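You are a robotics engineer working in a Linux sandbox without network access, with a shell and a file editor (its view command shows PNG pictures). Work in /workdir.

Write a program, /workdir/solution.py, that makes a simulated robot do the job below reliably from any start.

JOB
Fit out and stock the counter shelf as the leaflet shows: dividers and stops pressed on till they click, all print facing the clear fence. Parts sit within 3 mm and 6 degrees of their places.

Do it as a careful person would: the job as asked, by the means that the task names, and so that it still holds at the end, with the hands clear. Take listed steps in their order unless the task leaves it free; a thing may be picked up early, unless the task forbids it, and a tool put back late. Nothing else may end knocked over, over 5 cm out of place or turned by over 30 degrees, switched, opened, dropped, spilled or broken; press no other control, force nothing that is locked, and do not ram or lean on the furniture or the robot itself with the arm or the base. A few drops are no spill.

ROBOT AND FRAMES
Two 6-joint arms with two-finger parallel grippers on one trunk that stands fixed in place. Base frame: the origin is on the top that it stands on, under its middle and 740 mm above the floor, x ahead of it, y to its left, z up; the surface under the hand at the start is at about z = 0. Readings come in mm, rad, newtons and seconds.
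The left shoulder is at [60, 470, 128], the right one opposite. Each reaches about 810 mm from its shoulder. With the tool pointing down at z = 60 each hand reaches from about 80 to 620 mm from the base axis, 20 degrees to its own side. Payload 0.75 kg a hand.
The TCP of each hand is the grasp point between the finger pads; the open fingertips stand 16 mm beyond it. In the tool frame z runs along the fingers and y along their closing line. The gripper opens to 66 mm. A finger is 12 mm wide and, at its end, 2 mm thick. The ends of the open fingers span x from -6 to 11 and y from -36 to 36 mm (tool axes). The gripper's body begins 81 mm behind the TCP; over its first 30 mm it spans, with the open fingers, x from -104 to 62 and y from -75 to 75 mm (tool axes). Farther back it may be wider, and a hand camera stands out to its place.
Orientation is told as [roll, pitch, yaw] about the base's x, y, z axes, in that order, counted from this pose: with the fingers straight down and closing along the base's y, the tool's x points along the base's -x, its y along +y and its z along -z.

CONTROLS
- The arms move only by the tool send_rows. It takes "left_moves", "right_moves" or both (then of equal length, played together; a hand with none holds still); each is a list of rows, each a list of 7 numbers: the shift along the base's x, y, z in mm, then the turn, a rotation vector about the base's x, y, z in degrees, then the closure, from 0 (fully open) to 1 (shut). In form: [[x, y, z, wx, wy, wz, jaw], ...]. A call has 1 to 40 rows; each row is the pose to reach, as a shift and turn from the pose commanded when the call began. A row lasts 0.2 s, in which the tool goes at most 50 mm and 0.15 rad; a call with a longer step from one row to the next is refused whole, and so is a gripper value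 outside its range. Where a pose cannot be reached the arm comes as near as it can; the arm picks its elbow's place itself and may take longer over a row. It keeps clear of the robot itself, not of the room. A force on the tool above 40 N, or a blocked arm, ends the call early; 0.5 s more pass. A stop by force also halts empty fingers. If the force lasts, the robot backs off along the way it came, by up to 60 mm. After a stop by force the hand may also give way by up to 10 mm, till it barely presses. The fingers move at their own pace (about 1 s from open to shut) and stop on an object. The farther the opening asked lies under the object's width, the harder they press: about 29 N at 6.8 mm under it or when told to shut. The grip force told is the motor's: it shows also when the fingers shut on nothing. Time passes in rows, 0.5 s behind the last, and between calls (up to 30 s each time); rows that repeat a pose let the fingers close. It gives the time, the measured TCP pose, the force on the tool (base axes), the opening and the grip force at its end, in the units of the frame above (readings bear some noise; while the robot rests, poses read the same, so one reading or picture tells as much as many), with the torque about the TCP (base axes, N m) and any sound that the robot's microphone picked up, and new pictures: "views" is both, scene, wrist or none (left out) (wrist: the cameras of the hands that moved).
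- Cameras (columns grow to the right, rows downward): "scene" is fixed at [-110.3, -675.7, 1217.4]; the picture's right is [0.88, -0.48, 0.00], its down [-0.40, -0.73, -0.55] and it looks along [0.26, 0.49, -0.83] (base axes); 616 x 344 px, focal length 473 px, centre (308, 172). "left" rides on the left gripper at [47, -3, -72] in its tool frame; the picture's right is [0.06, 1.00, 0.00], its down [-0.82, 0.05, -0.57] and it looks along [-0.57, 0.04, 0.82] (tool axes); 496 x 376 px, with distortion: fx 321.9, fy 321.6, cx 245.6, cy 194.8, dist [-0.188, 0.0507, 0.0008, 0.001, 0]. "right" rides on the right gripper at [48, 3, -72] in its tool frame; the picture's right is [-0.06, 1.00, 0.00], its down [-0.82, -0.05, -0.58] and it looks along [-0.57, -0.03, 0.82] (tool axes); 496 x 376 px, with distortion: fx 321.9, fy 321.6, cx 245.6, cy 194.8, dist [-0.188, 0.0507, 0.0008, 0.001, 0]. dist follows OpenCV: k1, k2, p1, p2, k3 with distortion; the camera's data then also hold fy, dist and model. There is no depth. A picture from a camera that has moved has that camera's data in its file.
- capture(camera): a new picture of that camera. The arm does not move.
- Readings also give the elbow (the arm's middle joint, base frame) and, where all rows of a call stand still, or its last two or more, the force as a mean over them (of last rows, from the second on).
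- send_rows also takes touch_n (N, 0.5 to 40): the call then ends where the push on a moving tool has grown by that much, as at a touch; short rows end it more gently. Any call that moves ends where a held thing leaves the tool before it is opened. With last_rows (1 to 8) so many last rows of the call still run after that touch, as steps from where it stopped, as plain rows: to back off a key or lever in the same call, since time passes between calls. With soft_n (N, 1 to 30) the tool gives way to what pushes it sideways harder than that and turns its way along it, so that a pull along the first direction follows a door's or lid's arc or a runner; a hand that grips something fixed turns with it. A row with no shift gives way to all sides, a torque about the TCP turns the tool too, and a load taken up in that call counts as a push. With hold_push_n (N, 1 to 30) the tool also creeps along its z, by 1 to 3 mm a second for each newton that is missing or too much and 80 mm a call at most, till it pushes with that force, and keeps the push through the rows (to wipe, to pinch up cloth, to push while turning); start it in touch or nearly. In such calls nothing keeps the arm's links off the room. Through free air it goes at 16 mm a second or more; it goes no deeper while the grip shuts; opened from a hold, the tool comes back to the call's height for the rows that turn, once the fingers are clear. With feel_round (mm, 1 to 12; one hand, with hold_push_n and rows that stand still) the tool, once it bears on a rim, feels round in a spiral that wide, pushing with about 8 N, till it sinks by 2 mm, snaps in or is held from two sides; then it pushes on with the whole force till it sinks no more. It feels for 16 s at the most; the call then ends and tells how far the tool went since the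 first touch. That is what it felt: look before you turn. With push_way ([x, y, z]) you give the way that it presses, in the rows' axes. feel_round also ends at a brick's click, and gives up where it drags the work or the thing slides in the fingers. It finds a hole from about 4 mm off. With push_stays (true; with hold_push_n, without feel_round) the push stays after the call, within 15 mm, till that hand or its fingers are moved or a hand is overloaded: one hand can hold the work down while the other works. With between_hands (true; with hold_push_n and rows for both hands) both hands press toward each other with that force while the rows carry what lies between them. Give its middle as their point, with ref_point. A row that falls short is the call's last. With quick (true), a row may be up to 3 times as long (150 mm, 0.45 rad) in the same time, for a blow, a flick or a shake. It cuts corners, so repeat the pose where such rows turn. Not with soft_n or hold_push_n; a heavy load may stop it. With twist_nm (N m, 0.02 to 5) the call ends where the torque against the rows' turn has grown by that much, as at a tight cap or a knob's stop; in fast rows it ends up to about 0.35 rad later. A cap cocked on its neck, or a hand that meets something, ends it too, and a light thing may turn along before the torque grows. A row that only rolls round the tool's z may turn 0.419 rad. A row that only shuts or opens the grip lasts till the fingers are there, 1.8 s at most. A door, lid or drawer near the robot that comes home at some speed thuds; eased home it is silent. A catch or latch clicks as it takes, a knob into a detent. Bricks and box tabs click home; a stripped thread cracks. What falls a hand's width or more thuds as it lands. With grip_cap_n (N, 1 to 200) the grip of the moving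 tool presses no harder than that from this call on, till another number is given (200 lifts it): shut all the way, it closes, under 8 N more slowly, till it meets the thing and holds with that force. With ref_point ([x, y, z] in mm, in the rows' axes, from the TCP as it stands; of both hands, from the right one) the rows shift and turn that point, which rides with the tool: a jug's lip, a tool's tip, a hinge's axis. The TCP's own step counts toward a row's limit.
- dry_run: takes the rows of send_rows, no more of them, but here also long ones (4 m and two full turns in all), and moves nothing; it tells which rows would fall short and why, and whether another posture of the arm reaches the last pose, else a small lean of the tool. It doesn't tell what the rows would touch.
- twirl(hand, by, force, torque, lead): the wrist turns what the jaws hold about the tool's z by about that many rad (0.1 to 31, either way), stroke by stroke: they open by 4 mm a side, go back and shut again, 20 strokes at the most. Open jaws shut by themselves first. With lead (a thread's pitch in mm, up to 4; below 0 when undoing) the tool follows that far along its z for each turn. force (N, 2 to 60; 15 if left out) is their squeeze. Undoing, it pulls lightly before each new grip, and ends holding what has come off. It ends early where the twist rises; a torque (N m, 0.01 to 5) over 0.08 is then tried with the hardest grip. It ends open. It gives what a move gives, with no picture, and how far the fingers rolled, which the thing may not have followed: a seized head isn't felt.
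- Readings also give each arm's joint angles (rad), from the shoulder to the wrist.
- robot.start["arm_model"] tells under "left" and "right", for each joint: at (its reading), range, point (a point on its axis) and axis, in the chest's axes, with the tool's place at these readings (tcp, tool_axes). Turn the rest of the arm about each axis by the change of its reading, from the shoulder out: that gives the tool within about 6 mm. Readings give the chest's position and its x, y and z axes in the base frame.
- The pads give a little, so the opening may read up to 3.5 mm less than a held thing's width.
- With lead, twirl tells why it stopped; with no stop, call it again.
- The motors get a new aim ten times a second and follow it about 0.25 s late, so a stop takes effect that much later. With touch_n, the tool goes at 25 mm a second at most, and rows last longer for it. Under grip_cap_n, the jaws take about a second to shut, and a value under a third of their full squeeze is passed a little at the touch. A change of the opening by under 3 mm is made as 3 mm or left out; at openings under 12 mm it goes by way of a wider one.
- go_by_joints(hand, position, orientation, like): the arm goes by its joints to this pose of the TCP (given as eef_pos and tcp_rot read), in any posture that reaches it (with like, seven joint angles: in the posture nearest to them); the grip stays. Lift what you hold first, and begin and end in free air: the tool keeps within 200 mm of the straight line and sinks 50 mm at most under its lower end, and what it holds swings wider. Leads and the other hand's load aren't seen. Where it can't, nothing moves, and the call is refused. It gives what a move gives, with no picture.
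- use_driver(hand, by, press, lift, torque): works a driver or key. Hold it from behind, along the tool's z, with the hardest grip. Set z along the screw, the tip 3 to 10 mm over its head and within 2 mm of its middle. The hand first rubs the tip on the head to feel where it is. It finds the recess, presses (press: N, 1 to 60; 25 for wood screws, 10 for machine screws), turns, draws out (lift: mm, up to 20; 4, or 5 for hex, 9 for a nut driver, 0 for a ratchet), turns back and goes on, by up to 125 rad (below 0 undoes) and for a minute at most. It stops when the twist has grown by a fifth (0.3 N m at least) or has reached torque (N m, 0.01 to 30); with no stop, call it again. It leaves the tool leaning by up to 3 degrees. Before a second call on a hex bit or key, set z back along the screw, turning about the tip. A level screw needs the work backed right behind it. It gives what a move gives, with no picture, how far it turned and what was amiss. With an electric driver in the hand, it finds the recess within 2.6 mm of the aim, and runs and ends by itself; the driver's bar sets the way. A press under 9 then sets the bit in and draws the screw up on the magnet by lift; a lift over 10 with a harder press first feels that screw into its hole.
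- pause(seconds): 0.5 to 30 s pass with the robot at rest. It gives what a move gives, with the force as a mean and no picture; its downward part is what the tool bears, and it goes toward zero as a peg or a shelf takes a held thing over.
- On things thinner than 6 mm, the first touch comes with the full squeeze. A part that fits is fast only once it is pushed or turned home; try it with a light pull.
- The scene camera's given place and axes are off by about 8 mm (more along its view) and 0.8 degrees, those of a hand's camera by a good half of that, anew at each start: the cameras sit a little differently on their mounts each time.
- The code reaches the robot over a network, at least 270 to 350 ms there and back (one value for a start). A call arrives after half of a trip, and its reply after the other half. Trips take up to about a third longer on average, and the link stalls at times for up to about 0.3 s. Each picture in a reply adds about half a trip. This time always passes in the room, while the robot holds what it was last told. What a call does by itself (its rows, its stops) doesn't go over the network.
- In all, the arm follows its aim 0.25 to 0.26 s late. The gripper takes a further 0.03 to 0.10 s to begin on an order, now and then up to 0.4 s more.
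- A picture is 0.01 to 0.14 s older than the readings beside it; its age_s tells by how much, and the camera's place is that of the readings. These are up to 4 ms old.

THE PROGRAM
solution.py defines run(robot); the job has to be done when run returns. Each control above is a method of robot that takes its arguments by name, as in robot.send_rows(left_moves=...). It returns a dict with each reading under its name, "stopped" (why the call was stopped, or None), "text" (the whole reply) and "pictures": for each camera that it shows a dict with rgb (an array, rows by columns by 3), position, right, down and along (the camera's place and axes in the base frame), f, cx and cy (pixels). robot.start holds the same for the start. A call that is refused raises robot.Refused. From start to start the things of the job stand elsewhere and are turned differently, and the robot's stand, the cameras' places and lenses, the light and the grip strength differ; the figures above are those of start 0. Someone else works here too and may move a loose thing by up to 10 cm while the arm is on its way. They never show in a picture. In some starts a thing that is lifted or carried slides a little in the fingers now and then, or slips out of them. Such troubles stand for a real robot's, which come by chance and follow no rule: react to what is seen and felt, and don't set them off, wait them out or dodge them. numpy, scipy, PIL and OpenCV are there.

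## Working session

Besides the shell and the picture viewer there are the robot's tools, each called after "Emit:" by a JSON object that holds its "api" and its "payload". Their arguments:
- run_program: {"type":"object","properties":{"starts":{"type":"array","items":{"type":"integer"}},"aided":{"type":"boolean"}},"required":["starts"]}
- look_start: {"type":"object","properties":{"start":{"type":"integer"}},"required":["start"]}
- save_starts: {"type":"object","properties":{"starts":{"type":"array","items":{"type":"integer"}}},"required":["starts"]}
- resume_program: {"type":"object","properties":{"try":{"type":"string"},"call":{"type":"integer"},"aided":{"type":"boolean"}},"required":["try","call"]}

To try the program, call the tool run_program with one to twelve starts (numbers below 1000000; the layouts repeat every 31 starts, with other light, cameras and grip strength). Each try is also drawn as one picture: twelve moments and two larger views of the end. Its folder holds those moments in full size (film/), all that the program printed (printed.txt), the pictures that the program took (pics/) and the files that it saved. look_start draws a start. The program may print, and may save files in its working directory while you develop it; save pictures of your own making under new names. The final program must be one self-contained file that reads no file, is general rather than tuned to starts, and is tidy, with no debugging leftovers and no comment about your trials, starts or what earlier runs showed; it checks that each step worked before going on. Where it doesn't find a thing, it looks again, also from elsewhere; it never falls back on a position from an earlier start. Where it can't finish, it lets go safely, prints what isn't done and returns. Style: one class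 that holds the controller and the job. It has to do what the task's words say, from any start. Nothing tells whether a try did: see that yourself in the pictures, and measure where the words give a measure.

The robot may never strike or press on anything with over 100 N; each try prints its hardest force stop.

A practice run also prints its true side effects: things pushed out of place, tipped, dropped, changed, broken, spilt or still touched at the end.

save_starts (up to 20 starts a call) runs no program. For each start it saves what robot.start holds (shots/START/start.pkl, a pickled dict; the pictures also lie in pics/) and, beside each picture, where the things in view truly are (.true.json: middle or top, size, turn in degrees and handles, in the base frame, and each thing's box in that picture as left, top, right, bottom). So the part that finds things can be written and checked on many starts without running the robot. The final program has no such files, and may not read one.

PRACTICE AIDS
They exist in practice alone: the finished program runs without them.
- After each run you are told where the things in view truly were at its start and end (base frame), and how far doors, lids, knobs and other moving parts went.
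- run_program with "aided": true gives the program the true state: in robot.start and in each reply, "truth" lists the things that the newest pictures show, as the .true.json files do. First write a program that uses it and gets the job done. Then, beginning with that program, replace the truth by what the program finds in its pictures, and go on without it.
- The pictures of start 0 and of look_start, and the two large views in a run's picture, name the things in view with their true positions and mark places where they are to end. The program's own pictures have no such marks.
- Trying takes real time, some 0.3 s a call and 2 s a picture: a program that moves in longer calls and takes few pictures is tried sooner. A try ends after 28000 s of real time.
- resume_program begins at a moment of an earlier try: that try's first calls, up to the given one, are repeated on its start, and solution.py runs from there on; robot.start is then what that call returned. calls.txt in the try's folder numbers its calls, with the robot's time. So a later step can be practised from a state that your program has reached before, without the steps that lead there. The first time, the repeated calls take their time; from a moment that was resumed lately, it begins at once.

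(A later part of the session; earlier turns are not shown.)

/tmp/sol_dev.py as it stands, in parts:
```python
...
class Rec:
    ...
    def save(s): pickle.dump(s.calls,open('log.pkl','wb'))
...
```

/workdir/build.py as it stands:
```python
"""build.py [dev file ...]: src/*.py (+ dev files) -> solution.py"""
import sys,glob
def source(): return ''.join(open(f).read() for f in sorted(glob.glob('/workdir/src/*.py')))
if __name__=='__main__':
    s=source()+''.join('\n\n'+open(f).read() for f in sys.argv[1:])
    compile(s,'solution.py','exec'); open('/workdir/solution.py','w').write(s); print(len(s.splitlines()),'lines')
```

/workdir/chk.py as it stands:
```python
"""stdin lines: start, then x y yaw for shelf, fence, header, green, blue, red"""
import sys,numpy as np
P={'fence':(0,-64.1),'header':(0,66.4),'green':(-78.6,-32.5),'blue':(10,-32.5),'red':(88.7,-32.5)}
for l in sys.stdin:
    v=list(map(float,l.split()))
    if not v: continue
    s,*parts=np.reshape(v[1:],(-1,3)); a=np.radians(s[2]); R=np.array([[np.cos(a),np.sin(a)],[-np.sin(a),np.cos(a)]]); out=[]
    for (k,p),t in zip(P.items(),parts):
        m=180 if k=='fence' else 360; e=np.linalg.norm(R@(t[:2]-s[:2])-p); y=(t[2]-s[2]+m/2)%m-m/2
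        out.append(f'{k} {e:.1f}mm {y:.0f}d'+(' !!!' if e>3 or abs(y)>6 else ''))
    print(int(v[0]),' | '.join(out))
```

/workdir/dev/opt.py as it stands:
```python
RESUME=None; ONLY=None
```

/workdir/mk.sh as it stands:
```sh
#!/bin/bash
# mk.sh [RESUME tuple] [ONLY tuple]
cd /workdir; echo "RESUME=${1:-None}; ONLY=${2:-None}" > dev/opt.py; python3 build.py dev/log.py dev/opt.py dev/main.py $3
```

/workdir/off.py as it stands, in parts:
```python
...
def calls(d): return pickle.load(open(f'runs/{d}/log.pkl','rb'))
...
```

Emit:
{"api": "run_program", "payload": {"starts": [256,257,258,259,260,261,262,263,264,265,266,267]}}

```text
start 256: the program ran to its end; ended at 1441 s after 859 calls; force stops 0; side effects: none; picture: runs/081_start256/film.png
truly, at the start (base frame, mm): counter shelf middle [260.0, -100.0, 19.0], turned -90.0 degrees; front fence middle [393.0, -268.0, 25.0], turned -99.0 degrees; header board middle [440.0, -276.0, 76.0], turned -99.0 degrees; dish bar pack middle [108.0, -193.0, 34.0], turned 80.0 degrees; freshener pack middle [126.0, -323.0, 45.0], turned -39.0 degrees; rose soap pack middle [277.0, -509.0, 38.0], turned -79.0 degrees; lane divider middle [192.0, 93.0, 28.0], turned -65.0 degrees; lane divider middle [342.0, 143.0, 28.0], turned -71.0 degrees; lane divider middle [265.0, 193.0, 28.0], turned -86.0 degrees; lane divider middle [258.0, 274.0, 28.0], turned -99.0 degrees; back stop middle [104.0, 185.0, 6.0], turned 130.0 degrees; back stop middle [394.0, -71.0, 6.0], turned -160.0 degrees; back stop middle [433.0, 255.0, 6.0], turned -136.0 degrees; panel holder middle [417.0, -272.0, 13.0], turned -99.0 degrees; figure three tile middle [345.0, 393.0, 35.0], turned -90.0 degrees; counter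 shelf leaflet middle [607.0, 3.0, 133.0], turned -91.0 degrees
truly, at the end (base frame, mm): counter shelf middle [260.0, -100.0, 19.0], turned -90.0 degrees; front fence middle [196.0, -100.0, 35.0], turned -90.0 degrees; header board middle [326.0, -100.0, 86.0], turned -90.0 degrees; dish bar pack middle [227.0, -21.0, 52.0], turned -90.0 degrees; freshener pack middle [228.0, -110.0, 63.0], turned -90.0 degrees; rose soap pack middle [228.0, -189.0, 56.0], turned -90.0 degrees; lane divider middle [260.0, 33.0, 46.0], turned -90.0 degrees; lane divider middle [260.0, -233.0, 46.0], turned 90.0 degrees; lane divider middle [260.0, -144.0, 46.0], turned 90.0 degrees; lane divider middle [260.0, -76.0, 46.0], turned -90.0 degrees; back stop middle [261.0, -21.0, 39.0], turned -90.0 degrees; figure one tile middle [345.0, 441.0, 35.0], turned -90.0 degrees; figure five tile middle [275.0, 465.0, 35.0], turned -90.0 degrees; figure four tile middle [275.0, 417.0, 35.0], turned -90.0 degrees; figure three tile middle [345.0, 393.0, 35.0], turned -90.0 degrees; figure holder middle [310.0, 465.0, 8.0], turned -90.0 degrees
Trouble: the way to the stop is blocked.
The shelf is fitted out and stocked.

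start 257: the program ran to its end; ended at 1685 s after 1029 calls; force stops 0; side effects: none; picture: runs/081_start257/film.png
truly, at the start (base frame, mm): counter shelf middle [260.0, -50.0, 19.0], turned -90.0 degrees; front fence middle [385.0, -155.0, 25.0], turned -91.0 degrees; header board middle [433.0, -156.0, 76.0], turned -91.0 degrees; dish bar pack middle [286.0, -335.0, 34.0], turned -78.0 degrees; freshener pack middle [124.0, -354.0, 45.0], turned 154.0 degrees; rose soap pack middle [246.0, -481.0, 38.0], turned -171.0 degrees; lane divider middle [181.0, 135.0, 28.0], turned -91.0 degrees; lane divider middle [347.0, 189.0, 28.0], turned -64.0 degrees; lane divider middle [212.0, 248.0, 28.0], turned -85.0 degrees; lane divider middle [302.0, 338.0, 28.0], turned -120.0 degrees; back stop middle [146.0, -96.0, 6.0], turned -99.0 degrees; back stop middle [402.0, 333.0, 6.0], turned -19.0 degrees; back stop middle [432.0, 261.0, 6.0], turned -38.0 degrees; figure three tile middle [345.0, 443.0, 35.0], turned -90.0 degrees; figure four tile middle [275.0, 467.0, 35.0], turned -90.0 degrees; counter shelf leaflet middle [606.0, 154.0, 133.0], turned -90.0 degrees
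truly, at the end (base frame, mm): counter shelf middle [260.0, -50.0, 19.0], turned -90.0 degrees; front fence middle [196.0, -50.0, 35.0], turned -90.0 degrees; header board middle [328.0, -50.0, 86.0], turned -90.0 degrees; dish bar pack middle [226.0, 29.0, 52.0], turned -89.0 degrees; freshener pack middle [227.0, -60.0, 63.0], turned -90.0 degrees; rose soap pack middle [228.0, -138.0, 56.0], turned -90.0 degrees; lane divider middle [260.0, 83.0, 46.0], turned 90.0 degrees; lane divider middle [260.0, -94.0, 46.0], turned -90.0 degrees; lane divider middle [260.0, -183.0, 46.0], turned -90.0 degrees; lane divider middle [260.0, -26.0, 46.0], turned 90.0 degrees; back stop middle [261.0, 29.0, 39.0], turned -90.0 degrees; figure nine tile middle [345.0, 539.0, 35.0], turned -90.0 degrees; figure one tile middle [345.0, 491.0, 35.0], turned -90.0 degrees; figure five tile middle [275.0, 515.0, 35.0], turned -90.0 degrees; figure seven tile middle [345.0, 587.0, 35.0], turned -90.0 degrees; rupee tile middle [275.0, 563.0, 35.0], turned -90.0 degrees
Trouble: the held divider is not seen.
Trouble: the blue is not where it was.
Trouble: the left hand has not got through.
The shelf is fitted out and stocked.

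start 258: the program ran to its end; ended at 1334 s after 730 calls; force stops 0; side effects: none; picture: runs/081_start258/film.png
truly, at the start (base frame, mm): counter shelf middle [203.0, -99.0, 19.0], turned 108.0 degrees; front fence middle [472.0, -288.0, 25.0], turned -88.0 degrees; header board middle [520.0, -287.0, 76.0], turned -88.0 degrees; dish bar pack middle [394.0, -102.0, 34.0], turned -99.0 degrees; freshener pack middle [102.0, -312.0, 45.0], turned -3.0 degrees; rose soap pack middle [300.0, -381.0, 38.0], turned 63.0 degrees; lane divider middle [404.0, 22.0, 28.0], turned -63.0 degrees; lane divider middle [218.0, 130.0, 28.0], turned -109.0 degrees; lane divider middle [362.0, 170.0, 28.0], turned -126.0 degrees; lane divider middle [280.0, 266.0, 28.0], turned -98.0 degrees; back stop middle [497.0, 196.0, 6.0], turned 89.0 degrees; back stop middle [485.0, 269.0, 6.0], turned -28.0 degrees; back stop middle [405.0, 256.0, 6.0], turned 170.0 degrees; figure three tile middle [395.0, 393.0, 35.0], turned -90.0 degrees; figure four tile middle [325.0, 417.0, 35.0], turned -90.0 degrees; panel holder middle [496.0, -288.0, 13.0], turned -88.0 degrees
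truly, at the end (base frame, mm): counter shelf middle [203.0, -99.0, 19.0], turned 108.0 degrees; front fence middle [264.0, -78.0, 35.0], turned -72.0 degrees; header board middle [140.0, -119.0, 86.0], turned 108.0 degrees; dish bar pack middle [258.0, -163.0, 52.0], turned 108.0 degrees; freshener pack middle [231.0, -79.0, 63.0], turned 108.0 degrees; rose soap pack middle [206.0, -4.0, 56.0], turned 108.0 degrees; lane divider middle [211.0, -122.0, 46.0], turned 108.0 degrees; lane divider middle [244.0, -225.0, 46.0], turned -72.0 degrees; lane divider middle [189.0, -57.0, 46.0], turned -72.0 degrees; lane divider middle [162.0, 27.0, 46.0], turned 108.0 degrees; back stop middle [227.0, -174.0, 39.0], turned 108.0 degrees; back stop middle [175.0, -15.0, 39.0], turned -72.0 degrees; back stop middle [199.0, -90.0, 39.0], turned 108.0 degrees; rupee tile middle [325.0, 513.0, 35.0], turned -90.0 degrees; figure five tile middle [325.0, 465.0, 35.0], turned -90.0 degrees; figure nine tile middle [395.0, 489.0, 35.0], turned -90.0 degrees
The shelf is fitted out and stocked.

start 259: the program ran to its end; ended at 1397 s after 751 calls; force stops 0; side effects: none; picture: runs/081_start259/film.png
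truly, at the start (base frame, mm): counter shelf middle [277.0, -3.0, 19.0], turned 93.0 degrees; front fence middle [408.0, -199.0, 25.0], turned -95.0 degrees; header board middle [455.0, -203.0, 76.0], turned -95.0 degrees; dish bar pack middle [119.0, -82.0, 34.0], turned 102.0 degrees; freshener pack middle [426.0, 82.0, 45.0], turned 91.0 degrees; rose soap pack middle [256.0, -229.0, 38.0], turned -138.0 degrees; lane divider middle [117.0, 79.0, 28.0], turned -73.0 degrees; lane divider middle [154.0, 186.0, 28.0], turned -102.0 degrees; lane divider middle [269.0, 253.0, 28.0], turned -116.0 degrees; lane divider middle [261.0, 326.0, 28.0], turned -85.0 degrees; back stop middle [409.0, 412.0, 6.0], turned -173.0 degrees; back stop middle [395.0, 300.0, 6.0], turned -132.0 degrees; back stop middle [262.0, 417.0, 6.0], turned 135.0 degrees; figure three tile middle [345.0, 493.0, 35.0], turned -90.0 degrees; figure one tile middle [345.0, 541.0, 35.0], turned -90.0 degrees; figure four tile middle [275.0, 517.0, 35.0], turned -90.0 degrees
truly, at the end (base frame, mm): counter shelf middle [277.0, -3.0, 19.0], turned 93.0 degrees; front fence middle [341.0, 0.0, 35.0], turned -87.0 degrees; header board middle [211.0, -6.0, 86.0], turned 93.0 degrees; dish bar pack middle [314.0, -80.0, 52.0], turned 93.0 degrees; freshener pack middle [310.0, 9.0, 63.0], turned 93.0 degrees; rose soap pack middle [306.0, 87.0, 56.0], turned 95.0 degrees; lane divider middle [278.0, -27.0, 46.0], turned 93.0 degrees; lane divider middle [275.0, 41.0, 46.0], turned -87.0 degrees; lane divider middle [270.0, 130.0, 46.0], turned -87.0 degrees; lane divider middle [284.0, -136.0, 46.0], turned 93.0 degrees; back stop middle [280.0, -82.0, 39.0], turned 94.0 degrees; back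 stop middle [272.0, 85.0, 39.0], turned 93.0 degrees; back stop middle [276.0, 7.0, 39.0], turned 94.0 degrees; figure one tile middle [345.0, 541.0, 35.0], turned -90.0 degrees; figure three tile middle [345.0, 493.0, 35.0], turned -90.0 degrees; figure four tile middle [275.0, 517.0, 35.0], turned -90.0 degrees
Trouble: the red is not where it was.
The shelf is fitted out and stocked.

start 260: the program ran to its end; ended at 1667 s after 902 calls; force stops 0; side effects: none; picture: runs/081_start260/film.png
truly, at the start (base frame, mm): counter shelf middle [170.0, -20.0, 19.0], turned 98.0 degrees; front fence middle [450.0, -154.0, 25.0], turned -90.0 degrees; header board middle [498.0, -154.0, 76.0], turned -90.0 degrees; dish bar pack middle [335.0, -121.0, 34.0], turned 85.0 degrees; freshener pack middle [438.0, 51.0, 45.0], turned -112.0 degrees; lane divider middle [387.0, 141.0, 28.0], turned -118.0 degrees; lane divider middle [314.0, 246.0, 28.0], turned -91.0 degrees; lane divider middle [229.0, 192.0, 28.0], turned -89.0 degrees; lane divider middle [173.0, 340.0, 28.0], turned -124.0 degrees; back stop middle [515.0, 43.0, 6.0], turned 107.0 degrees; back stop middle [326.0, 372.0, 6.0], turned -48.0 degrees; back stop middle [485.0, 142.0, 6.0], turned 45.0 degrees; panel holder middle [474.0, -154.0, 13.0], turned -90.0 degrees; counter shelf leaflet middle [654.0, 110.0, 133.0], turned -90.0 degrees; figure three tile middle [395.0, 493.0, 35.0], turned -90.0 degrees; figure four tile middle [325.0, 517.0, 35.0], turned -90.0 degrees
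truly, at the end (base frame, mm): counter shelf middle [194.0, -26.0, 19.0], turned 100.0 degrees; front fence middle [258.0, -15.0, 35.0], turned -80.0 degrees; header board middle [129.0, -36.0, 86.0], turned 100.0 degrees; dish bar pack middle [239.0, -97.0, 52.0], turned 100.0 degrees; freshener pack middle [225.0, -9.0, 63.0], turned 100.0 degrees; rose soap pack middle [210.0, 68.0, 56.0], turned 99.0 degrees; lane divider middle [187.0, 18.0, 46.0], turned -80.0 degrees; lane divider middle [172.0, 105.0, 46.0], turned -80.0 degrees; lane divider middle [198.0, -50.0, 46.0], turned -80.0 degrees; back stop middle [179.0, 61.0, 39.0], turned -81.0 degrees; back stop middle [192.0, -16.0, 39.0], turned -80.0 degrees; figure four tile middle [325.0, 517.0, 35.0], turned -90.0 degrees; figure five tile middle [325.0, 565.0, 35.0], turned -90.0 degrees; figure one tile middle [395.0, 541.0, 35.0], turned -90.0 degrees; figure three tile middle [395.0, 493.0, 35.0], turned -90.0 degrees; figure nine tile middle [395.0, 589.0, 35.0], turned -90.0 degrees
Trouble: the header is hard to lift off.
Trouble: the right hand has not got through.
Trouble: the right hand has not got through.
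The shelf is fitted out and stocked.

start 261: the program ran to its end; ended at 1459 s after 818 calls; force stops 0; side effects: none; picture: runs/081_start261/film.png
truly, at the start (base frame, mm): counter shelf middle [243.0, -14.0, 19.0], turned -23.0 degrees; front fence middle [453.0, -205.0, 25.0], turned -92.0 degrees; header board middle [501.0, -207.0, 76.0], turned -92.0 degrees; dish bar pack middle [326.0, -289.0, 34.0], turned 30.0 degrees; freshener pack middle [207.0, -201.0, 45.0], turned -99.0 degrees; rose soap pack middle [148.0, -340.0, 38.0], turned 40.0 degrees; lane divider middle [370.0, 174.0, 28.0], turned -61.0 degrees; lane divider middle [228.0, 183.0, 28.0], turned -82.0 degrees; lane divider middle [211.0, 278.0, 28.0], turned -92.0 degrees; lane divider middle [254.0, 231.0, 28.0], turned -90.0 degrees; back stop middle [368.0, 248.0, 6.0], turned -115.0 degrees; back stop middle [412.0, 318.0, 6.0], turned 55.0 degrees; back stop middle [500.0, 221.0, 6.0], turned 118.0 degrees; counter shelf leaflet middle [649.0, 81.0, 133.0], turned -89.0 degrees; panel holder middle [477.0, -206.0, 13.0], turned -92.0 degrees; figure three tile middle [395.0, 493.0, 35.0], turned -90.0 degrees
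truly, at the end (base frame, mm): counter shelf middle [243.0, -14.0, 19.0], turned -23.0 degrees; front fence middle [218.0, -73.0, 35.0], turned -23.0 degrees; header board middle [269.0, 47.0, 86.0], turned -23.0 degrees; dish bar pack middle [157.0, -14.0, 52.0], turned -22.0 degrees; freshener pack middle [240.0, -46.0, 63.0], turned -23.0 degrees; rose soap pack middle [313.0, -77.0, 56.0], turned -23.0 degrees; lane divider middle [120.0, 37.0, 46.0], turned -23.0 degrees; lane divider middle [284.0, -31.0, 46.0], turned -23.0 degrees; lane divider middle [221.0, -5.0, 46.0], turned 157.0 degrees; lane divider middle [366.0, -65.0, 46.0], turned 157.0 degrees; back stop middle [325.0, -47.0, 39.0], turned -22.0 degrees; figure four tile middle [325.0, 517.0, 35.0], turned -90.0 degrees; figure five tile middle [325.0, 565.0, 35.0], turned -90.0 degrees; figure one tile middle [395.0, 541.0, 35.0], turned -90.0 degrees; figure three tile middle [395.0, 493.0, 35.0], turned -90.0 degrees; rupee tile middle [325.0, 613.0, 35.0], turned -90.0 degrees
Trouble: the way to the fence is blocked.
Trouble: the looks at the fence disagree.
The shelf is fitted out and stocked.

start 262: the program ran to its end; ended at 1316 s after 780 calls; force stops 0; side effects: none; picture: runs/081_start262/film.png
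truly, at the start (base frame, mm): counter shelf middle [234.0, 12.0, 19.0], turned 36.0 degrees; front fence middle [442.0, -234.0, 25.0], turned -94.0 degrees; header board middle [490.0, -238.0, 76.0], turned -94.0 degrees; dish bar pack middle [210.0, -410.0, 34.0], turned 20.0 degrees; freshener pack middle [632.0, -182.0, 45.0], turned -23.0 degrees; rose soap pack middle [273.0, -224.0, 38.0], turned 15.0 degrees; lane divider middle [301.0, 208.0, 28.0], turned -91.0 degrees; lane divider middle [307.0, 254.0, 28.0], turned -83.0 degrees; lane divider middle [296.0, 306.0, 28.0], turned -93.0 degrees; lane divider middle [356.0, 371.0, 28.0], turned -64.0 degrees; back stop middle [404.0, 275.0, 6.0], turned -180.0 degrees; back stop middle [484.0, 347.0, 6.0], turned -29.0 degrees; back stop middle [439.0, 116.0, 6.0], turned -16.0 degrees; panel holder middle [466.0, -236.0, 13.0], turned -94.0 degrees; counter shelf leaflet middle [652.0, 183.0, 133.0], turned -92.0 degrees; figure three tile middle [395.0, 493.0, 35.0], turned -90.0 degrees
truly, at the end (base frame, mm): counter shelf middle [234.0, 12.0, 19.0], turned 36.0 degrees; front fence middle [272.0, -39.0, 35.0], turned -144.0 degrees; header board middle [195.0, 65.0, 86.0], turned 36.0 degrees; dish bar pack middle [189.0, -62.0, 52.0], turned 36.0 degrees; freshener pack middle [261.0, -8.0, 63.0], turned 36.0 degrees; rose soap pack middle [325.0, 36.0, 56.0], turned 36.0 degrees; lane divider middle [341.0, 90.0, 46.0], turned 36.0 degrees; lane divider middle [126.0, -66.0, 46.0], turned 36.0 degrees; lane divider middle [270.0, 38.0, 46.0], turned 36.0 degrees; lane divider middle [214.0, -2.0, 46.0], turned -144.0 degrees; back stop middle [305.0, 65.0, 39.0], turned 36.0 degrees; back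 stop middle [242.0, 18.0, 39.0], turned 36.0 degrees; figure four tile middle [325.0, 517.0, 35.0], turned -90.0 degrees; figure five tile middle [325.0, 565.0, 35.0], turned -90.0 degrees; figure one tile middle [395.0, 541.0, 35.0], turned -90.0 degrees; figure three tile middle [395.0, 493.0, 35.0], turned -90.0 degrees
The shelf is fitted out and stocked.

start 263: the program ran to its end; ended at 2275 s after 1183 calls; force stops 0; side effects: none; picture: runs/081_start263/film.png
truly, at the start (base frame, mm): counter shelf middle [343.0, 28.0, 19.0], turned 3.0 degrees; front fence middle [404.0, -231.0, 25.0], turned -94.0 degrees; header board middle [452.0, -235.0, 76.0], turned -94.0 degrees; dish bar pack middle [311.0, -227.0, 34.0], turned 104.0 degrees; freshener pack middle [161.0, -172.0, 45.0], turned -17.0 degrees; rose soap pack middle [153.0, -354.0, 38.0], turned -62.0 degrees; lane divider middle [148.0, 140.0, 28.0], turned -86.0 degrees; lane divider middle [227.0, 199.0, 28.0], turned -87.0 degrees; lane divider middle [308.0, 144.0, 28.0], turned -90.0 degrees; lane divider middle [174.0, 271.0, 28.0], turned -84.0 degrees; back stop middle [99.0, -37.0, 6.0], turned -30.0 degrees; back stop middle [431.0, 255.0, 6.0], turned 104.0 degrees; back stop middle [311.0, 298.0, 6.0], turned 83.0 degrees; panel holder middle [428.0, -233.0, 13.0], turned -94.0 degrees; figure three tile middle [345.0, 443.0, 35.0], turned -90.0 degrees; figure four tile middle [275.0, 467.0, 35.0], turned -90.0 degrees
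truly, at the end (base frame, mm): counter shelf middle [343.0, 28.0, 19.0], turned 3.0 degrees; front fence middle [346.0, -36.0, 35.0], turned 3.0 degrees; header board middle [339.0, 96.0, 86.0], turned 3.0 degrees; dish bar pack middle [267.0, -9.0, 52.0], turned 3.0 degrees; freshener pack middle [355.0, -3.0, 63.0], turned 3.0 degrees; rose soap pack middle [433.0, 1.0, 56.0], turned 3.0 degrees; lane divider middle [210.0, 20.0, 46.0], turned -177.0 degrees; lane divider middle [387.0, 31.0, 46.0], turned 3.0 degrees; lane divider middle [476.0, 36.0, 46.0], turned 3.0 degrees; lane divider middle [319.0, 27.0, 46.0], turned 3.0 degrees; back stop middle [353.0, 29.0, 39.0], turned 4.0 degrees; back stop middle [431.0, 34.0, 39.0], turned 3.0 degrees; figure nine tile middle [345.0, 539.0, 35.0], turned -90.0 degrees; figure one tile middle [345.0, 491.0, 35.0], turned -90.0 degrees; figure five tile middle [275.0, 515.0, 35.0], turned -90.0 degrees; rupee tile middle [275.0, 563.0, 35.0], turned -90.0 degrees
Trouble: the fingers missed the stop.
Trouble: the held stop is not seen.
Trouble: the held stop is not seen.
Trouble: the fingers missed the stop.
Trouble: the held stop is not seen.
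Trouble: the fingers missed the stop.
Trouble: the held stop is not seen.
Trouble: the fingers missed the stop.
Trouble: the stop has left the fingers.
Trouble: the fingers missed the stop.
Trouble: no path to the held stop.
Trouble: the stop was not lifted.
Trouble: the right hand has not got through.
Trouble: the right hand has not got through.
The shelf is fitted out and stocked.

start 264: the program ran to its end; ended at 1336 s after 742 calls; force stops 0; side effects: none; picture: runs/081_start264/film.png
truly, at the start (base frame, mm): counter shelf middle [262.0, 4.0, 19.0], turned -136.0 degrees; front fence middle [456.0, -190.0, 25.0], turned -90.0 degrees; header board middle [504.0, -190.0, 76.0], turned -90.0 degrees; dish bar pack middle [394.0, -331.0, 34.0], turned -78.0 degrees; freshener pack middle [302.0, -240.0, 45.0], turned 14.0 degrees; rose soap pack middle [271.0, -337.0, 38.0], turned 104.0 degrees; lane divider middle [253.0, 194.0, 28.0], turned -95.0 degrees; lane divider middle [208.0, 256.0, 28.0], turned -87.0 degrees; lane divider middle [308.0, 301.0, 28.0], turned -84.0 degrees; lane divider middle [214.0, 360.0, 28.0], turned -81.0 degrees; back stop middle [465.0, 120.0, 6.0], turned 39.0 degrees; back stop middle [495.0, 39.0, 6.0], turned -122.0 degrees; back stop middle [399.0, 221.0, 6.0], turned -120.0 degrees; panel holder middle [480.0, -190.0, 13.0], turned -90.0 degrees; counter shelf leaflet middle [650.0, 185.0, 133.0], turned -91.0 degrees; figure three tile middle [395.0, 493.0, 35.0], turned -90.0 degrees
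truly, at the end (base frame, mm): counter shelf middle [262.0, 4.0, 19.0], turned -136.0 degrees; front fence middle [218.0, 50.0, 35.0], turned 44.0 degrees; header board middle [308.0, -43.0, 86.0], turned -136.0 degrees; dish bar pack middle [296.0, 82.0, 52.0], turned -136.0 degrees; freshener pack middle [233.0, 20.0, 63.0], turned -136.0 degrees; rose soap pack middle [176.0, -33.0, 56.0], turned -137.0 degrees; lane divider middle [358.0, 96.0, 46.0], turned 43.0 degrees; lane divider middle [230.0, -27.0, 46.0], turned -136.0 degrees; lane divider middle [166.0, -88.0, 46.0], turned -136.0 degrees; lane divider middle [280.0, 21.0, 46.0], turned -136.0 degrees; back stop middle [198.0, -58.0, 39.0], turned -136.0 degrees; back stop middle [255.0, -3.0, 39.0], turned -136.0 degrees; back stop middle [319.0, 58.0, 39.0], turned -136.0 degrees; figure four tile middle [325.0, 517.0, 35.0], turned -90.0 degrees; figure five tile middle [325.0, 565.0, 35.0], turned -90.0 degrees; figure one tile middle [395.0, 541.0, 35.0], turned -90.0 degrees
The shelf is fitted out and stocked.

start 265: the program ran to its end; ended at 1466 s after 795 calls; force stops 0; side effects: none; picture: runs/081_start265/film.png
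truly, at the start (base frame, mm): counter shelf middle [245.0, -87.0, 19.0], turned -130.0 degrees; front fence middle [434.0, -301.0, 25.0], turned -90.0 degrees; header board middle [482.0, -301.0, 76.0], turned -90.0 degrees; dish bar pack middle [343.0, -297.0, 34.0], turned 170.0 degrees; freshener pack middle [493.0, -32.0, 45.0], turned 143.0 degrees; rose soap pack middle [353.0, -458.0, 38.0], turned -22.0 degrees; lane divider middle [286.0, 110.0, 28.0], turned -89.0 degrees; lane divider middle [252.0, 156.0, 28.0], turned -84.0 degrees; lane divider middle [252.0, 193.0, 28.0], turned -89.0 degrees; lane divider middle [329.0, 281.0, 28.0], turned -58.0 degrees; back stop middle [506.0, 45.0, 6.0], turned 15.0 degrees; back stop middle [501.0, 112.0, 6.0], turned 168.0 degrees; back stop middle [482.0, 186.0, 6.0], turned 78.0 degrees; figure three tile middle [395.0, 393.0, 35.0], turned -90.0 degrees; figure four tile middle [325.0, 417.0, 35.0], turned -90.0 degrees; panel holder middle [458.0, -301.0, 13.0], turned -90.0 degrees
truly, at the end (base frame, mm): counter shelf middle [245.0, -87.0, 19.0], turned -130.0 degrees; front fence middle [196.0, -45.0, 35.0], turned -130.0 degrees; header board middle [296.0, -129.0, 86.0], turned -131.0 degrees; dish bar pack middle [272.0, -5.0, 52.0], turned -130.0 degrees; freshener pack middle [214.0, -73.0, 63.0], turned -130.0 degrees; rose soap pack middle [162.0, -133.0, 56.0], turned -130.0 degrees; lane divider middle [159.0, -188.0, 46.0], turned -130.0 degrees; lane divider middle [331.0, 14.0, 46.0], turned -130.0 degrees; lane divider middle [261.0, -68.0, 46.0], turned -130.0 degrees; lane divider middle [216.0, -121.0, 46.0], turned -130.0 degrees; back stop middle [297.0, -28.0, 39.0], turned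 49.0 degrees; back stop middle [239.0, -95.0, 39.0], turned 49.0 degrees; back stop middle [188.0, -155.0, 39.0], turned -130.0 degrees; rupee tile middle [325.0, 513.0, 35.0], turned -90.0 degrees; figure five tile middle [325.0, 465.0, 35.0], turned -90.0 degrees; figure seven tile middle [395.0, 537.0, 35.0], turned -90.0 degrees
The shelf is fitted out and stocked.

start 266: the program ran to its end; ended at 1249 s after 753 calls; force stops 0; side effects: none; picture: runs/081_start266/film.png
truly, at the start (base frame, mm): counter shelf middle [260.0, 0.0, 19.0], turned -90.0 degrees; front fence middle [398.0, -190.0, 25.0], turned -97.0 degrees; header board middle [445.0, -196.0, 76.0], turned -97.0 degrees; dish bar pack middle [284.0, -221.0, 34.0], turned -170.0 degrees; freshener pack middle [140.0, -222.0, 45.0], turned 179.0 degrees; rose soap pack middle [215.0, -302.0, 38.0], turned -92.0 degrees; lane divider middle [134.0, 204.0, 28.0], turned -83.0 degrees; lane divider middle [204.0, 250.0, 28.0], turned -83.0 degrees; lane divider middle [307.0, 305.0, 28.0], turned -95.0 degrees; lane divider middle [162.0, 336.0, 28.0], turned -79.0 degrees; back stop middle [309.0, 247.0, 6.0], turned -144.0 degrees; back stop middle [232.0, 192.0, 6.0], turned 86.0 degrees; back stop middle [287.0, 365.0, 6.0], turned -57.0 degrees; figure three tile middle [345.0, 493.0, 35.0], turned -90.0 degrees; figure four tile middle [275.0, 517.0, 35.0], turned -90.0 degrees; figure one tile middle [345.0, 541.0, 35.0], turned -90.0 degrees
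truly, at the end (base frame, mm): counter shelf middle [260.0, 0.0, 19.0], turned -90.0 degrees; front fence middle [196.0, 0.0, 35.0], turned -90.0 degrees; header board middle [326.0, 0.0, 86.0], turned -90.0 degrees; dish bar pack middle [226.0, 77.0, 52.0], turned -89.0 degrees; freshener pack middle [227.0, -10.0, 63.0], turned -90.0 degrees; rose soap pack middle [227.0, -88.0, 56.0], turned -90.0 degrees; lane divider middle [260.0, -44.0, 46.0], turned -90.0 degrees; lane divider middle [260.0, -133.0, 46.0], turned 90.0 degrees; lane divider middle [260.0, 133.0, 46.0], turned 90.0 degrees; lane divider middle [260.0, 24.0, 46.0], turned -90.0 degrees; back stop middle [261.0, 79.0, 39.0], turned 90.0 degrees; figure one tile middle [345.0, 541.0, 35.0], turned -90.0 degrees; figure three tile middle [345.0, 493.0, 35.0], turned -90.0 degrees; figure four tile middle [275.0, 517.0, 35.0], turned -90.0 degrees; figure five tile middle [275.0, 565.0, 35.0], turned -90.0 degrees; figure nine tile middle [345.0, 589.0, 35.0], turned -90.0 degrees
Trouble: the held divider is not seen.
The shelf is fitted out and stocked.

start 267: the program ran to its end; ended at 1260 s after 682 calls; force stops 0; side effects: none; picture: runs/081_start267/film.png
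truly, at the start (base frame, mm): counter shelf middle [265.0, -8.0, 19.0], turned -16.0 degrees; front fence middle [469.0, -136.0, 25.0], turned -91.0 degrees; header board middle [517.0, -136.0, 76.0], turned -91.0 degrees; dish bar pack middle [270.0, -230.0, 34.0], turned 116.0 degrees; freshener pack middle [173.0, -174.0, 45.0], turned 174.0 degrees; rose soap pack middle [260.0, -353.0, 38.0], turned 86.0 degrees; lane divider middle [306.0, 186.0, 28.0], turned -73.0 degrees; lane divider middle [300.0, 247.0, 28.0], turned -75.0 degrees; lane divider middle [289.0, 305.0, 28.0], turned -93.0 degrees; lane divider middle [168.0, 339.0, 28.0], turned -121.0 degrees; back stop middle [176.0, 161.0, 6.0], turned -42.0 degrees; back stop middle [483.0, 83.0, 6.0], turned -137.0 degrees; back stop middle [484.0, 409.0, 6.0], turned 51.0 degrees; figure three tile middle [395.0, 493.0, 35.0], turned -90.0 degrees; panel holder middle [493.0, -136.0, 13.0], turned -91.0 degrees; figure four tile middle [325.0, 517.0, 35.0], turned -90.0 degrees
truly, at the end (base frame, mm): counter shelf middle [265.0, -8.0, 19.0], turned -16.0 degrees; front fence middle [248.0, -70.0, 35.0], turned -15.0 degrees; header board middle [283.0, 55.0, 86.0], turned -16.0 degrees; dish bar pack middle [182.0, -18.0, 52.0], turned -16.0 degrees; freshener pack middle [266.0, -42.0, 63.0], turned -15.0 degrees; rose soap pack middle [342.0, -63.0, 56.0], turned -16.0 degrees; lane divider middle [393.0, -43.0, 46.0], turned 164.0 degrees; lane divider middle [137.0, 28.0, 46.0], turned -16.0 degrees; lane divider middle [242.0, -1.0, 46.0], turned 165.0 degrees; lane divider middle [308.0, -20.0, 46.0], turned 165.0 degrees; back stop middle [275.0, -10.0, 39.0], turned -15.0 degrees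; figure four tile middle [325.0, 517.0, 35.0], turned -90.0 degrees; figure five tile middle [325.0, 565.0, 35.0], turned -90.0 degrees; figure three tile middle [395.0, 493.0, 35.0], turned -90.0 degrees; figure one tile middle [395.0, 541.0, 35.0], turned -90.0 degrees; rupee tile middle [325.0, 613.0, 35.0], turned -90.0 degrees
The shelf is fitted out and stocked.
```

```bash
cd /workdir && python3 chk.py <<'E'
256 260 -100 -90 196 -100 -90 326 -100 -90 227 -21 -90 228 -110 -90 228 -189 -90
257 260 -50 -90 196 -50 -90 328 -50 -90 226 29 -89 227 -60 -90 228 -138 -90
258 203 -99 108 264 -78 -72 140 -119 108 258 -163 108 231 -79 108 206 -4 108
259 277 -3 93 341 0 -87 211 -6 93 314 -80 93 310 9 93 306 87 95
260 194 -26 100 258 -15 -80 129 -36 100 239 -97 100 225 -9 100 210 68 99
261 243 -14 -23 218 -73 -23 269 47 -23 157 -14 -22 240 -46 -23 313 -77 -23
262 234 12 36 272 -39 -144 195 65 36 189 -62 36 261 -8 36 325 36 36
263 343 28 3 346 -36 3 339 96 3 267 -9 3 355 -3 3 433 1 3
264 262 4 -136 218 50 44 308 -43 -136 296 82 -136 233 20 -136 176 -33 -137
265 245 -87 -130 196 -45 -130 296 -129 -131 272 -5 -130 214 -73 -130 162 -133 -130
266 260 0 -90 196 0 -90 326 0 -90 226 77 -89 227 -10 -90 227 -88 -90
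267 265 -8 -16 248 -70 -15 283 55 -16 182 -18 -16 266 -42 -15 342 -63 -16
E
./mk.sh None "('stop','divider','fence')"; tail -32 dev/main.py | cut -c1-200
```

```text
256 fence 0.1mm 0d | header 0.4mm 0d | green 0.6mm 0d | blue 0.5mm 0d | red 0.6mm 0d
257 fence 0.1mm 0d | header 1.6mm 0d | green 1.6mm 1d | blue 0.5mm 0d | red 0.9mm 0d
258 fence 1.2mm 0d | header 0.5mm 0d | green 0.7mm 0d | blue 0.5mm 0d | red 0.8mm 0d
259 fence 0.4mm 0d | header 0.6mm 0d | green 0.5mm 0d | blue 1.1mm 0d | red 1.2mm 2d
260 fence 0.9mm 0d | header 1.6mm 0d | green 1.0mm 0d | blue 1.7mm 0d | red 1.2mm -1d
261 fence 0.0mm 0d | header 0.1mm 0d | green 1.2mm 1d | blue 1.9mm 0d | red 1.9mm 0d
262 fence 0.9mm 0d | header 0.7mm 0d | green 1.6mm 0d | blue 0.5mm 0d | red 1.8mm 0d
263 fence 0.4mm 0d | header 1.8mm 0d | green 0.9mm 0d | blue 1.0mm 0d | red 0.9mm 0d
264 fence 0.5mm 0d | header 0.8mm 0d | green 0.0mm 0d | blue 0.9mm 0d | red 1.3mm -1d
265 fence 0.8mm 0d | header 0.7mm -1d | green 1.6mm 0d | blue 0.8mm 0d | red 1.5mm 0d
266 fence 0.1mm 0d | header 0.4mm 0d | green 2.2mm 1d | blue 0.5mm 0d | red 0.9mm 0d
267 fence 0.8mm 1d | header 0.9mm 0d | green 1.6mm 0d | blue 0.3mm 1d | red 1.0mm 0d
2665 lines
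        pickle.dump((kind,shape,[Record(**{**vars(v),'slopes':None,'tints':None,'im':None,'hand':Record(table=v.hand.table)}) for v in views],spot,known,solids),open(name,'wb'))
        fits=hn(kind,shape,views,spot,known,solids)
        say('  '*depth[0]+'hunt',name,kind,spot,f'{time.time()-t1:.0f}s',[(apply(f.pose,SHAPES[kind].middle).round().tolist(),int(np.degrees(np.arccos(min(1,f.pose[2,2])))),round(f.score,2),f.count) f
        return fits
    globals()['hunt']=hunt_
    adv=j.advance
    def advance(kind):
        n=len(rec.calls)-1+rec.base; say(f'== {kind} #{n}'); dump(j,f'state{n}.pkl',rec); return adv(kind)
    j.advance=advance
VERBOSE=True; KEEP=True
def dump(j,name,rec):
    if not os.path.exists('views.pkl'):
        for v in j.views: v.slopes=v.tints=None
        pickle.dump([{**vars(v),'hand':v.hand.name} for v in j.views],open('views.pkl','wb'))
    pickle.dump(({k:v for k,v in vars(j).items() if k not in('robot','reply','views') and not callable(v)},rec.npic),open(name,'wb'))
def restore(d,n,robot):
    j=ShelfFitter.__new__(ShelfFitter); st,npic=pickle.load(open(f'{d}/state{n}.pkl','rb')); vars(j).update({'permitted':{},'attempt':None,'setbacks':[],'unslid':[],'popped':False,**st}); j.robot=robo
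    for t in j.things: vars(t).setdefault('trail',[]); vars(t).setdefault('searches',0)
    j.views=[Record(**{**v,'hand':j.hands[v['hand']=='right']}) for v in pickle.load(open(f'{d}/views.pkl','rb'))]
    if robot is not None: robot.base=n; robot.npic=npic; j.read(robot.start)
    return j
def run(robot):
    rec=Rec(robot); rec.base=0
    try:
        if RESUME: j=restore('/workdir/runs/'+RESUME[0],RESUME[1],rec); j.survey=lambda:None
        else: j=ShelfFitter(rec)
        instrument(j,rec)
        if ONLY: STEPS[:]=[s for s in STEPS if s[0] in ONLY]
        j.work()
        say('END',{k:len(j.free_seats(k)) for k in PLACES if j.free_seats(k)},len(rec.calls),rec.npic,j.reply['t'],__import__('resource').getrusage(0).ru_maxrss//1024,'MB')
    except Exception: say(traceback.format_exc()); print("CRASH")
    finally: rec.save()
```

```bash
cd /workdir && python3 - <<'E'
from PIL import Image, ImageDraw
import json,glob,numpy as np
R='runs/081_start263'
L=[l.split() for l in open(R+'/calls.txt')]
caps=[(int(l[0]),float(l[1])) for l in L if 'capture' in l]
fs=[f for f in sorted(glob.glob(R+'/pics/*.json'),key=lambda f:int(f.split('/')[-1].split('_')[0])) if not f.split('/')[-1].startswith('000')]
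sel=[(n,t,f) for (n,t),f in zip(caps,fs) if 285<t<1100]
print(len(sel))
sel=sel[:35]
M=Image.new('RGB',(7*248,5*188))
for i,(n,t,f) in enumerate(sel):
    im=Image.open(f[:-4]+'png').convert('RGB').resize((248,188)); ImageDraw.Draw(im).text((4,4),f'{n} {t:.0f}s '+f.split('/')[-1][:-5],fill='yellow'); M.paste(im,(248*(i%7),188*(i//7)))
M.save('m.png')
E
```

```text
121
```

View /workdir/m.png

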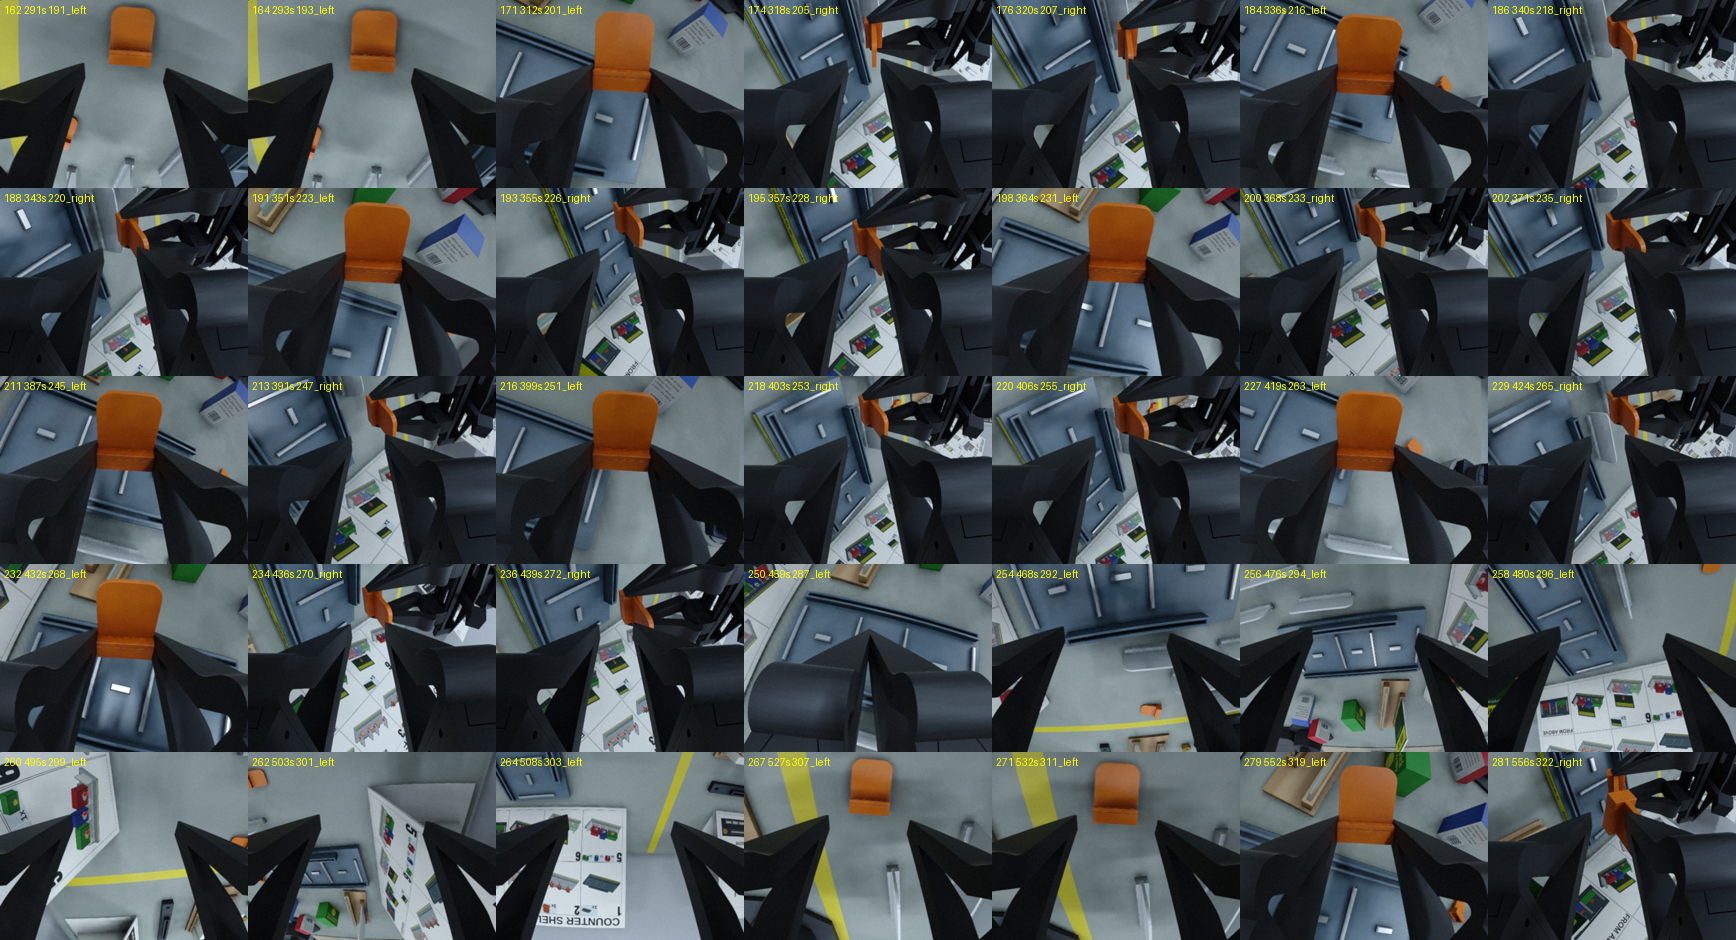

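```bash
cd /workdir && grep -n "^IN_HAND\|^IN_OTHER\|^PANEL_IN\|^LEAST_SCORE\|^WIDE\|^TRUE_VIEW\|^NEAR_GUESS\|^FREE" src/*.py; grep -n "def best_fit" -B42 -A26 src/c_vision.py | cut -d- -f2- | cut -c1-150; grep -n "def meeting_poses" -A26 src/d_plan.py | cut -d- -f2-
```

```text
src/a_geom.py:100:WIDEST_SWING = 1.333
src/d_plan.py:257:TRUE_VIEW = np.array([2.5, 2.5, 2.5, .008, .008, .008])
src/d_plan.py:258:IN_HAND = np.array([4, .4, 4, .012, .08, .012])
src/d_plan.py:259:IN_OTHER_HAND = np.array([5, 5, 5, .05, .05, .05])
src/d_plan.py:260:PANEL_IN_HAND = np.array([10, .6, 5, .02, .12, .012])
src/d_plan.py:265:NEAR_GUESS = np.array([3, 3, 3, .03, .03, .03])
src/d_plan.py:266:LEAST_SCORE = .4
src/d_plan.py:270:FREE = (50, 50, 50, .3, .3, .3)
src/d_plan.py:271:WIDE = (24, 12, 6, 3, 2)
def fit_shape(views, shape, guess, frame, spread, reaches=(8, 4, 2), blockers=(), start=None):
    """Lays the shape's edges on those in the views.

    spread tells how far the pose may lie from the guess, as shifts and turns in the given frame.
    The result holds the pose, the share of the visible edges that were found and their count.
    """
    T, prior = guess if start is None else start, np.diag(1 / np.array(spread, float) ** 2)
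    result = Record(pose=T, score=0.0, count=0, information=prior)
    for reach in reaches:
        seen = [(view, edges) for view in views if (edges := edges_of(view, shape, T, reach, blockers))]
        if not seen:
            return result
        for width in widths(reach):
            terms = [edge_terms(view, shape, T, edges, frame, width) for view, edges in seen]
            H, g, found, sought = map(sum, zip(*terms))
            T = twisted(frame, np.linalg.solve(H + prior, g - prior @ twist_in(frame, T, guess)), T)
        result = Record(pose=rigid(T), score=found / sought, count=sum(len(edges[0]) for _, edges in seen),
                        information=H + prior)
    return result


def fit_together(own, witnesses, bodies, frame, spread):
    """Refines the bodies (shape, pose, guess, spread, blockers) and the witnesses' poses, which have this spread."""
    movers = [*bodies, *witnesses]
    prior = np.diag(1 / np.ravel([body.spread for body in bodies] + [spread] * len(witnesses)) ** 2)
    blocks = np.eye(len(prior)).reshape(len(movers), 6, -1)
    for view in witnesses:
        view.guess = view.pose
    for reach in (3, 2):
        seen = [(view, body, block - eye, edges)
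                for body, block in zip(bodies, blocks)
                for view, eye in zip([own, *witnesses], [0, *blocks[len(bodies):]])
                if (edges := edges_of(view, body.shape, body.pose, reach, body.blockers))]
        for width in widths(reach):
            H, g = prior.copy(), -prior @ np.ravel([twist_in(frame, mover.pose, mover.guess) for mover in movers])
            for view, body, block, edges in seen:
                terms = edge_terms(view, body.shape, body.pose, edges, frame, width)
                H, g = H + block.T @ terms[0] @ block, g + block.T @ terms[1]
            for mover, twist in zip(movers, np.linalg.solve(H, g).reshape(-1, 6)):
                mover.pose = rigid(twisted(frame, twist, mover.pose))


200:def best_fit(views, shape, guess, frame, spread, tries, reaches=(8, 4, 2), blockers=()):
    """The best of several fits that begin at poses scattered round the guess."""
    draws = np.random.default_rng(0).normal(size=(tries, 6)) * spread * .7
    draws[0] = 0
    fits = [fit_shape(views, shape, guess, frame, spread, reaches, blockers, twisted(frame, d, guess)) for d in draws]
    most = max(fit.count for fit in fits) + 1
    return max(fits, key=lambda fit: fit.score * min(1, 1.25 * fit.count / most)
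               - norm(twist_in(frame, fit.pose, guess) / spread) ** 2 / (most + 40))
222:def meeting_poses(kind, giver, taker, solids):
    """Poses in the air at which a part can pass from one hold (hand and grasp) to the other."""
    holds = (giver, taker)
    tips = (giver.grasp.tips + taker.grasp.tips) / 2
    wrists = [apply(hold.grasp.pose, (0, 0, -200)) - tips for hold in holds]
    across = unit(wrists[0] - wrists[1]) * SIDE[giver.hand.name]
    ahead = unit(np.cross(across, wrists[0] + wrists[1]))
    upright = inverse(pose(np.c_[ahead, across, np.cross(ahead, across)], tips))
    for (x, y, z), yaw, pitch in MEETINGS:
        T = shift(x, y, z) @ about('z', yaw) @ about('y', pitch) @ upright
        if lowest(solids_of(kind, T)) < FLOOR + 12 or clearance(solids_of(kind, T), solids) < 40:
            continue
        postures = [natural_joints(hold.hand.arm, T @ hold.grasp.pose) for hold in holds]
        if all(q is not None and abs(q[3]) < 1.35 and has_travel(hold.hand.arm, q, MEETING_TRAVEL)
               and solve_joints(hold.hand.arm, T @ hold.grasp.pose @ shift(z=-2 * RISE), q) is not None
               and (room := arm_room(hold.hand.arm, gripper_solids(hold.grasp.opening), q, solids)).gap > 40
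               and room.height > FLOOR for hold, q in zip(holds, postures)):
            yield T


MEETINGS = [((x, y, z), yaw, pitch) for z in (140, 190, 240, 290) for yaw in (0, 25, -25) for pitch in (0, -20)
            for x in (300, 370, 230) for y in (0, 60, -60)]


# ---------------------------------------------------------------- where to look from

SURVEY = [(240, -30, 0), (450, -8, 0), (450, 22, 0), (240, 25, 0), (320, -15, -150), (330, 40, -70), (450, 48, 0),
```

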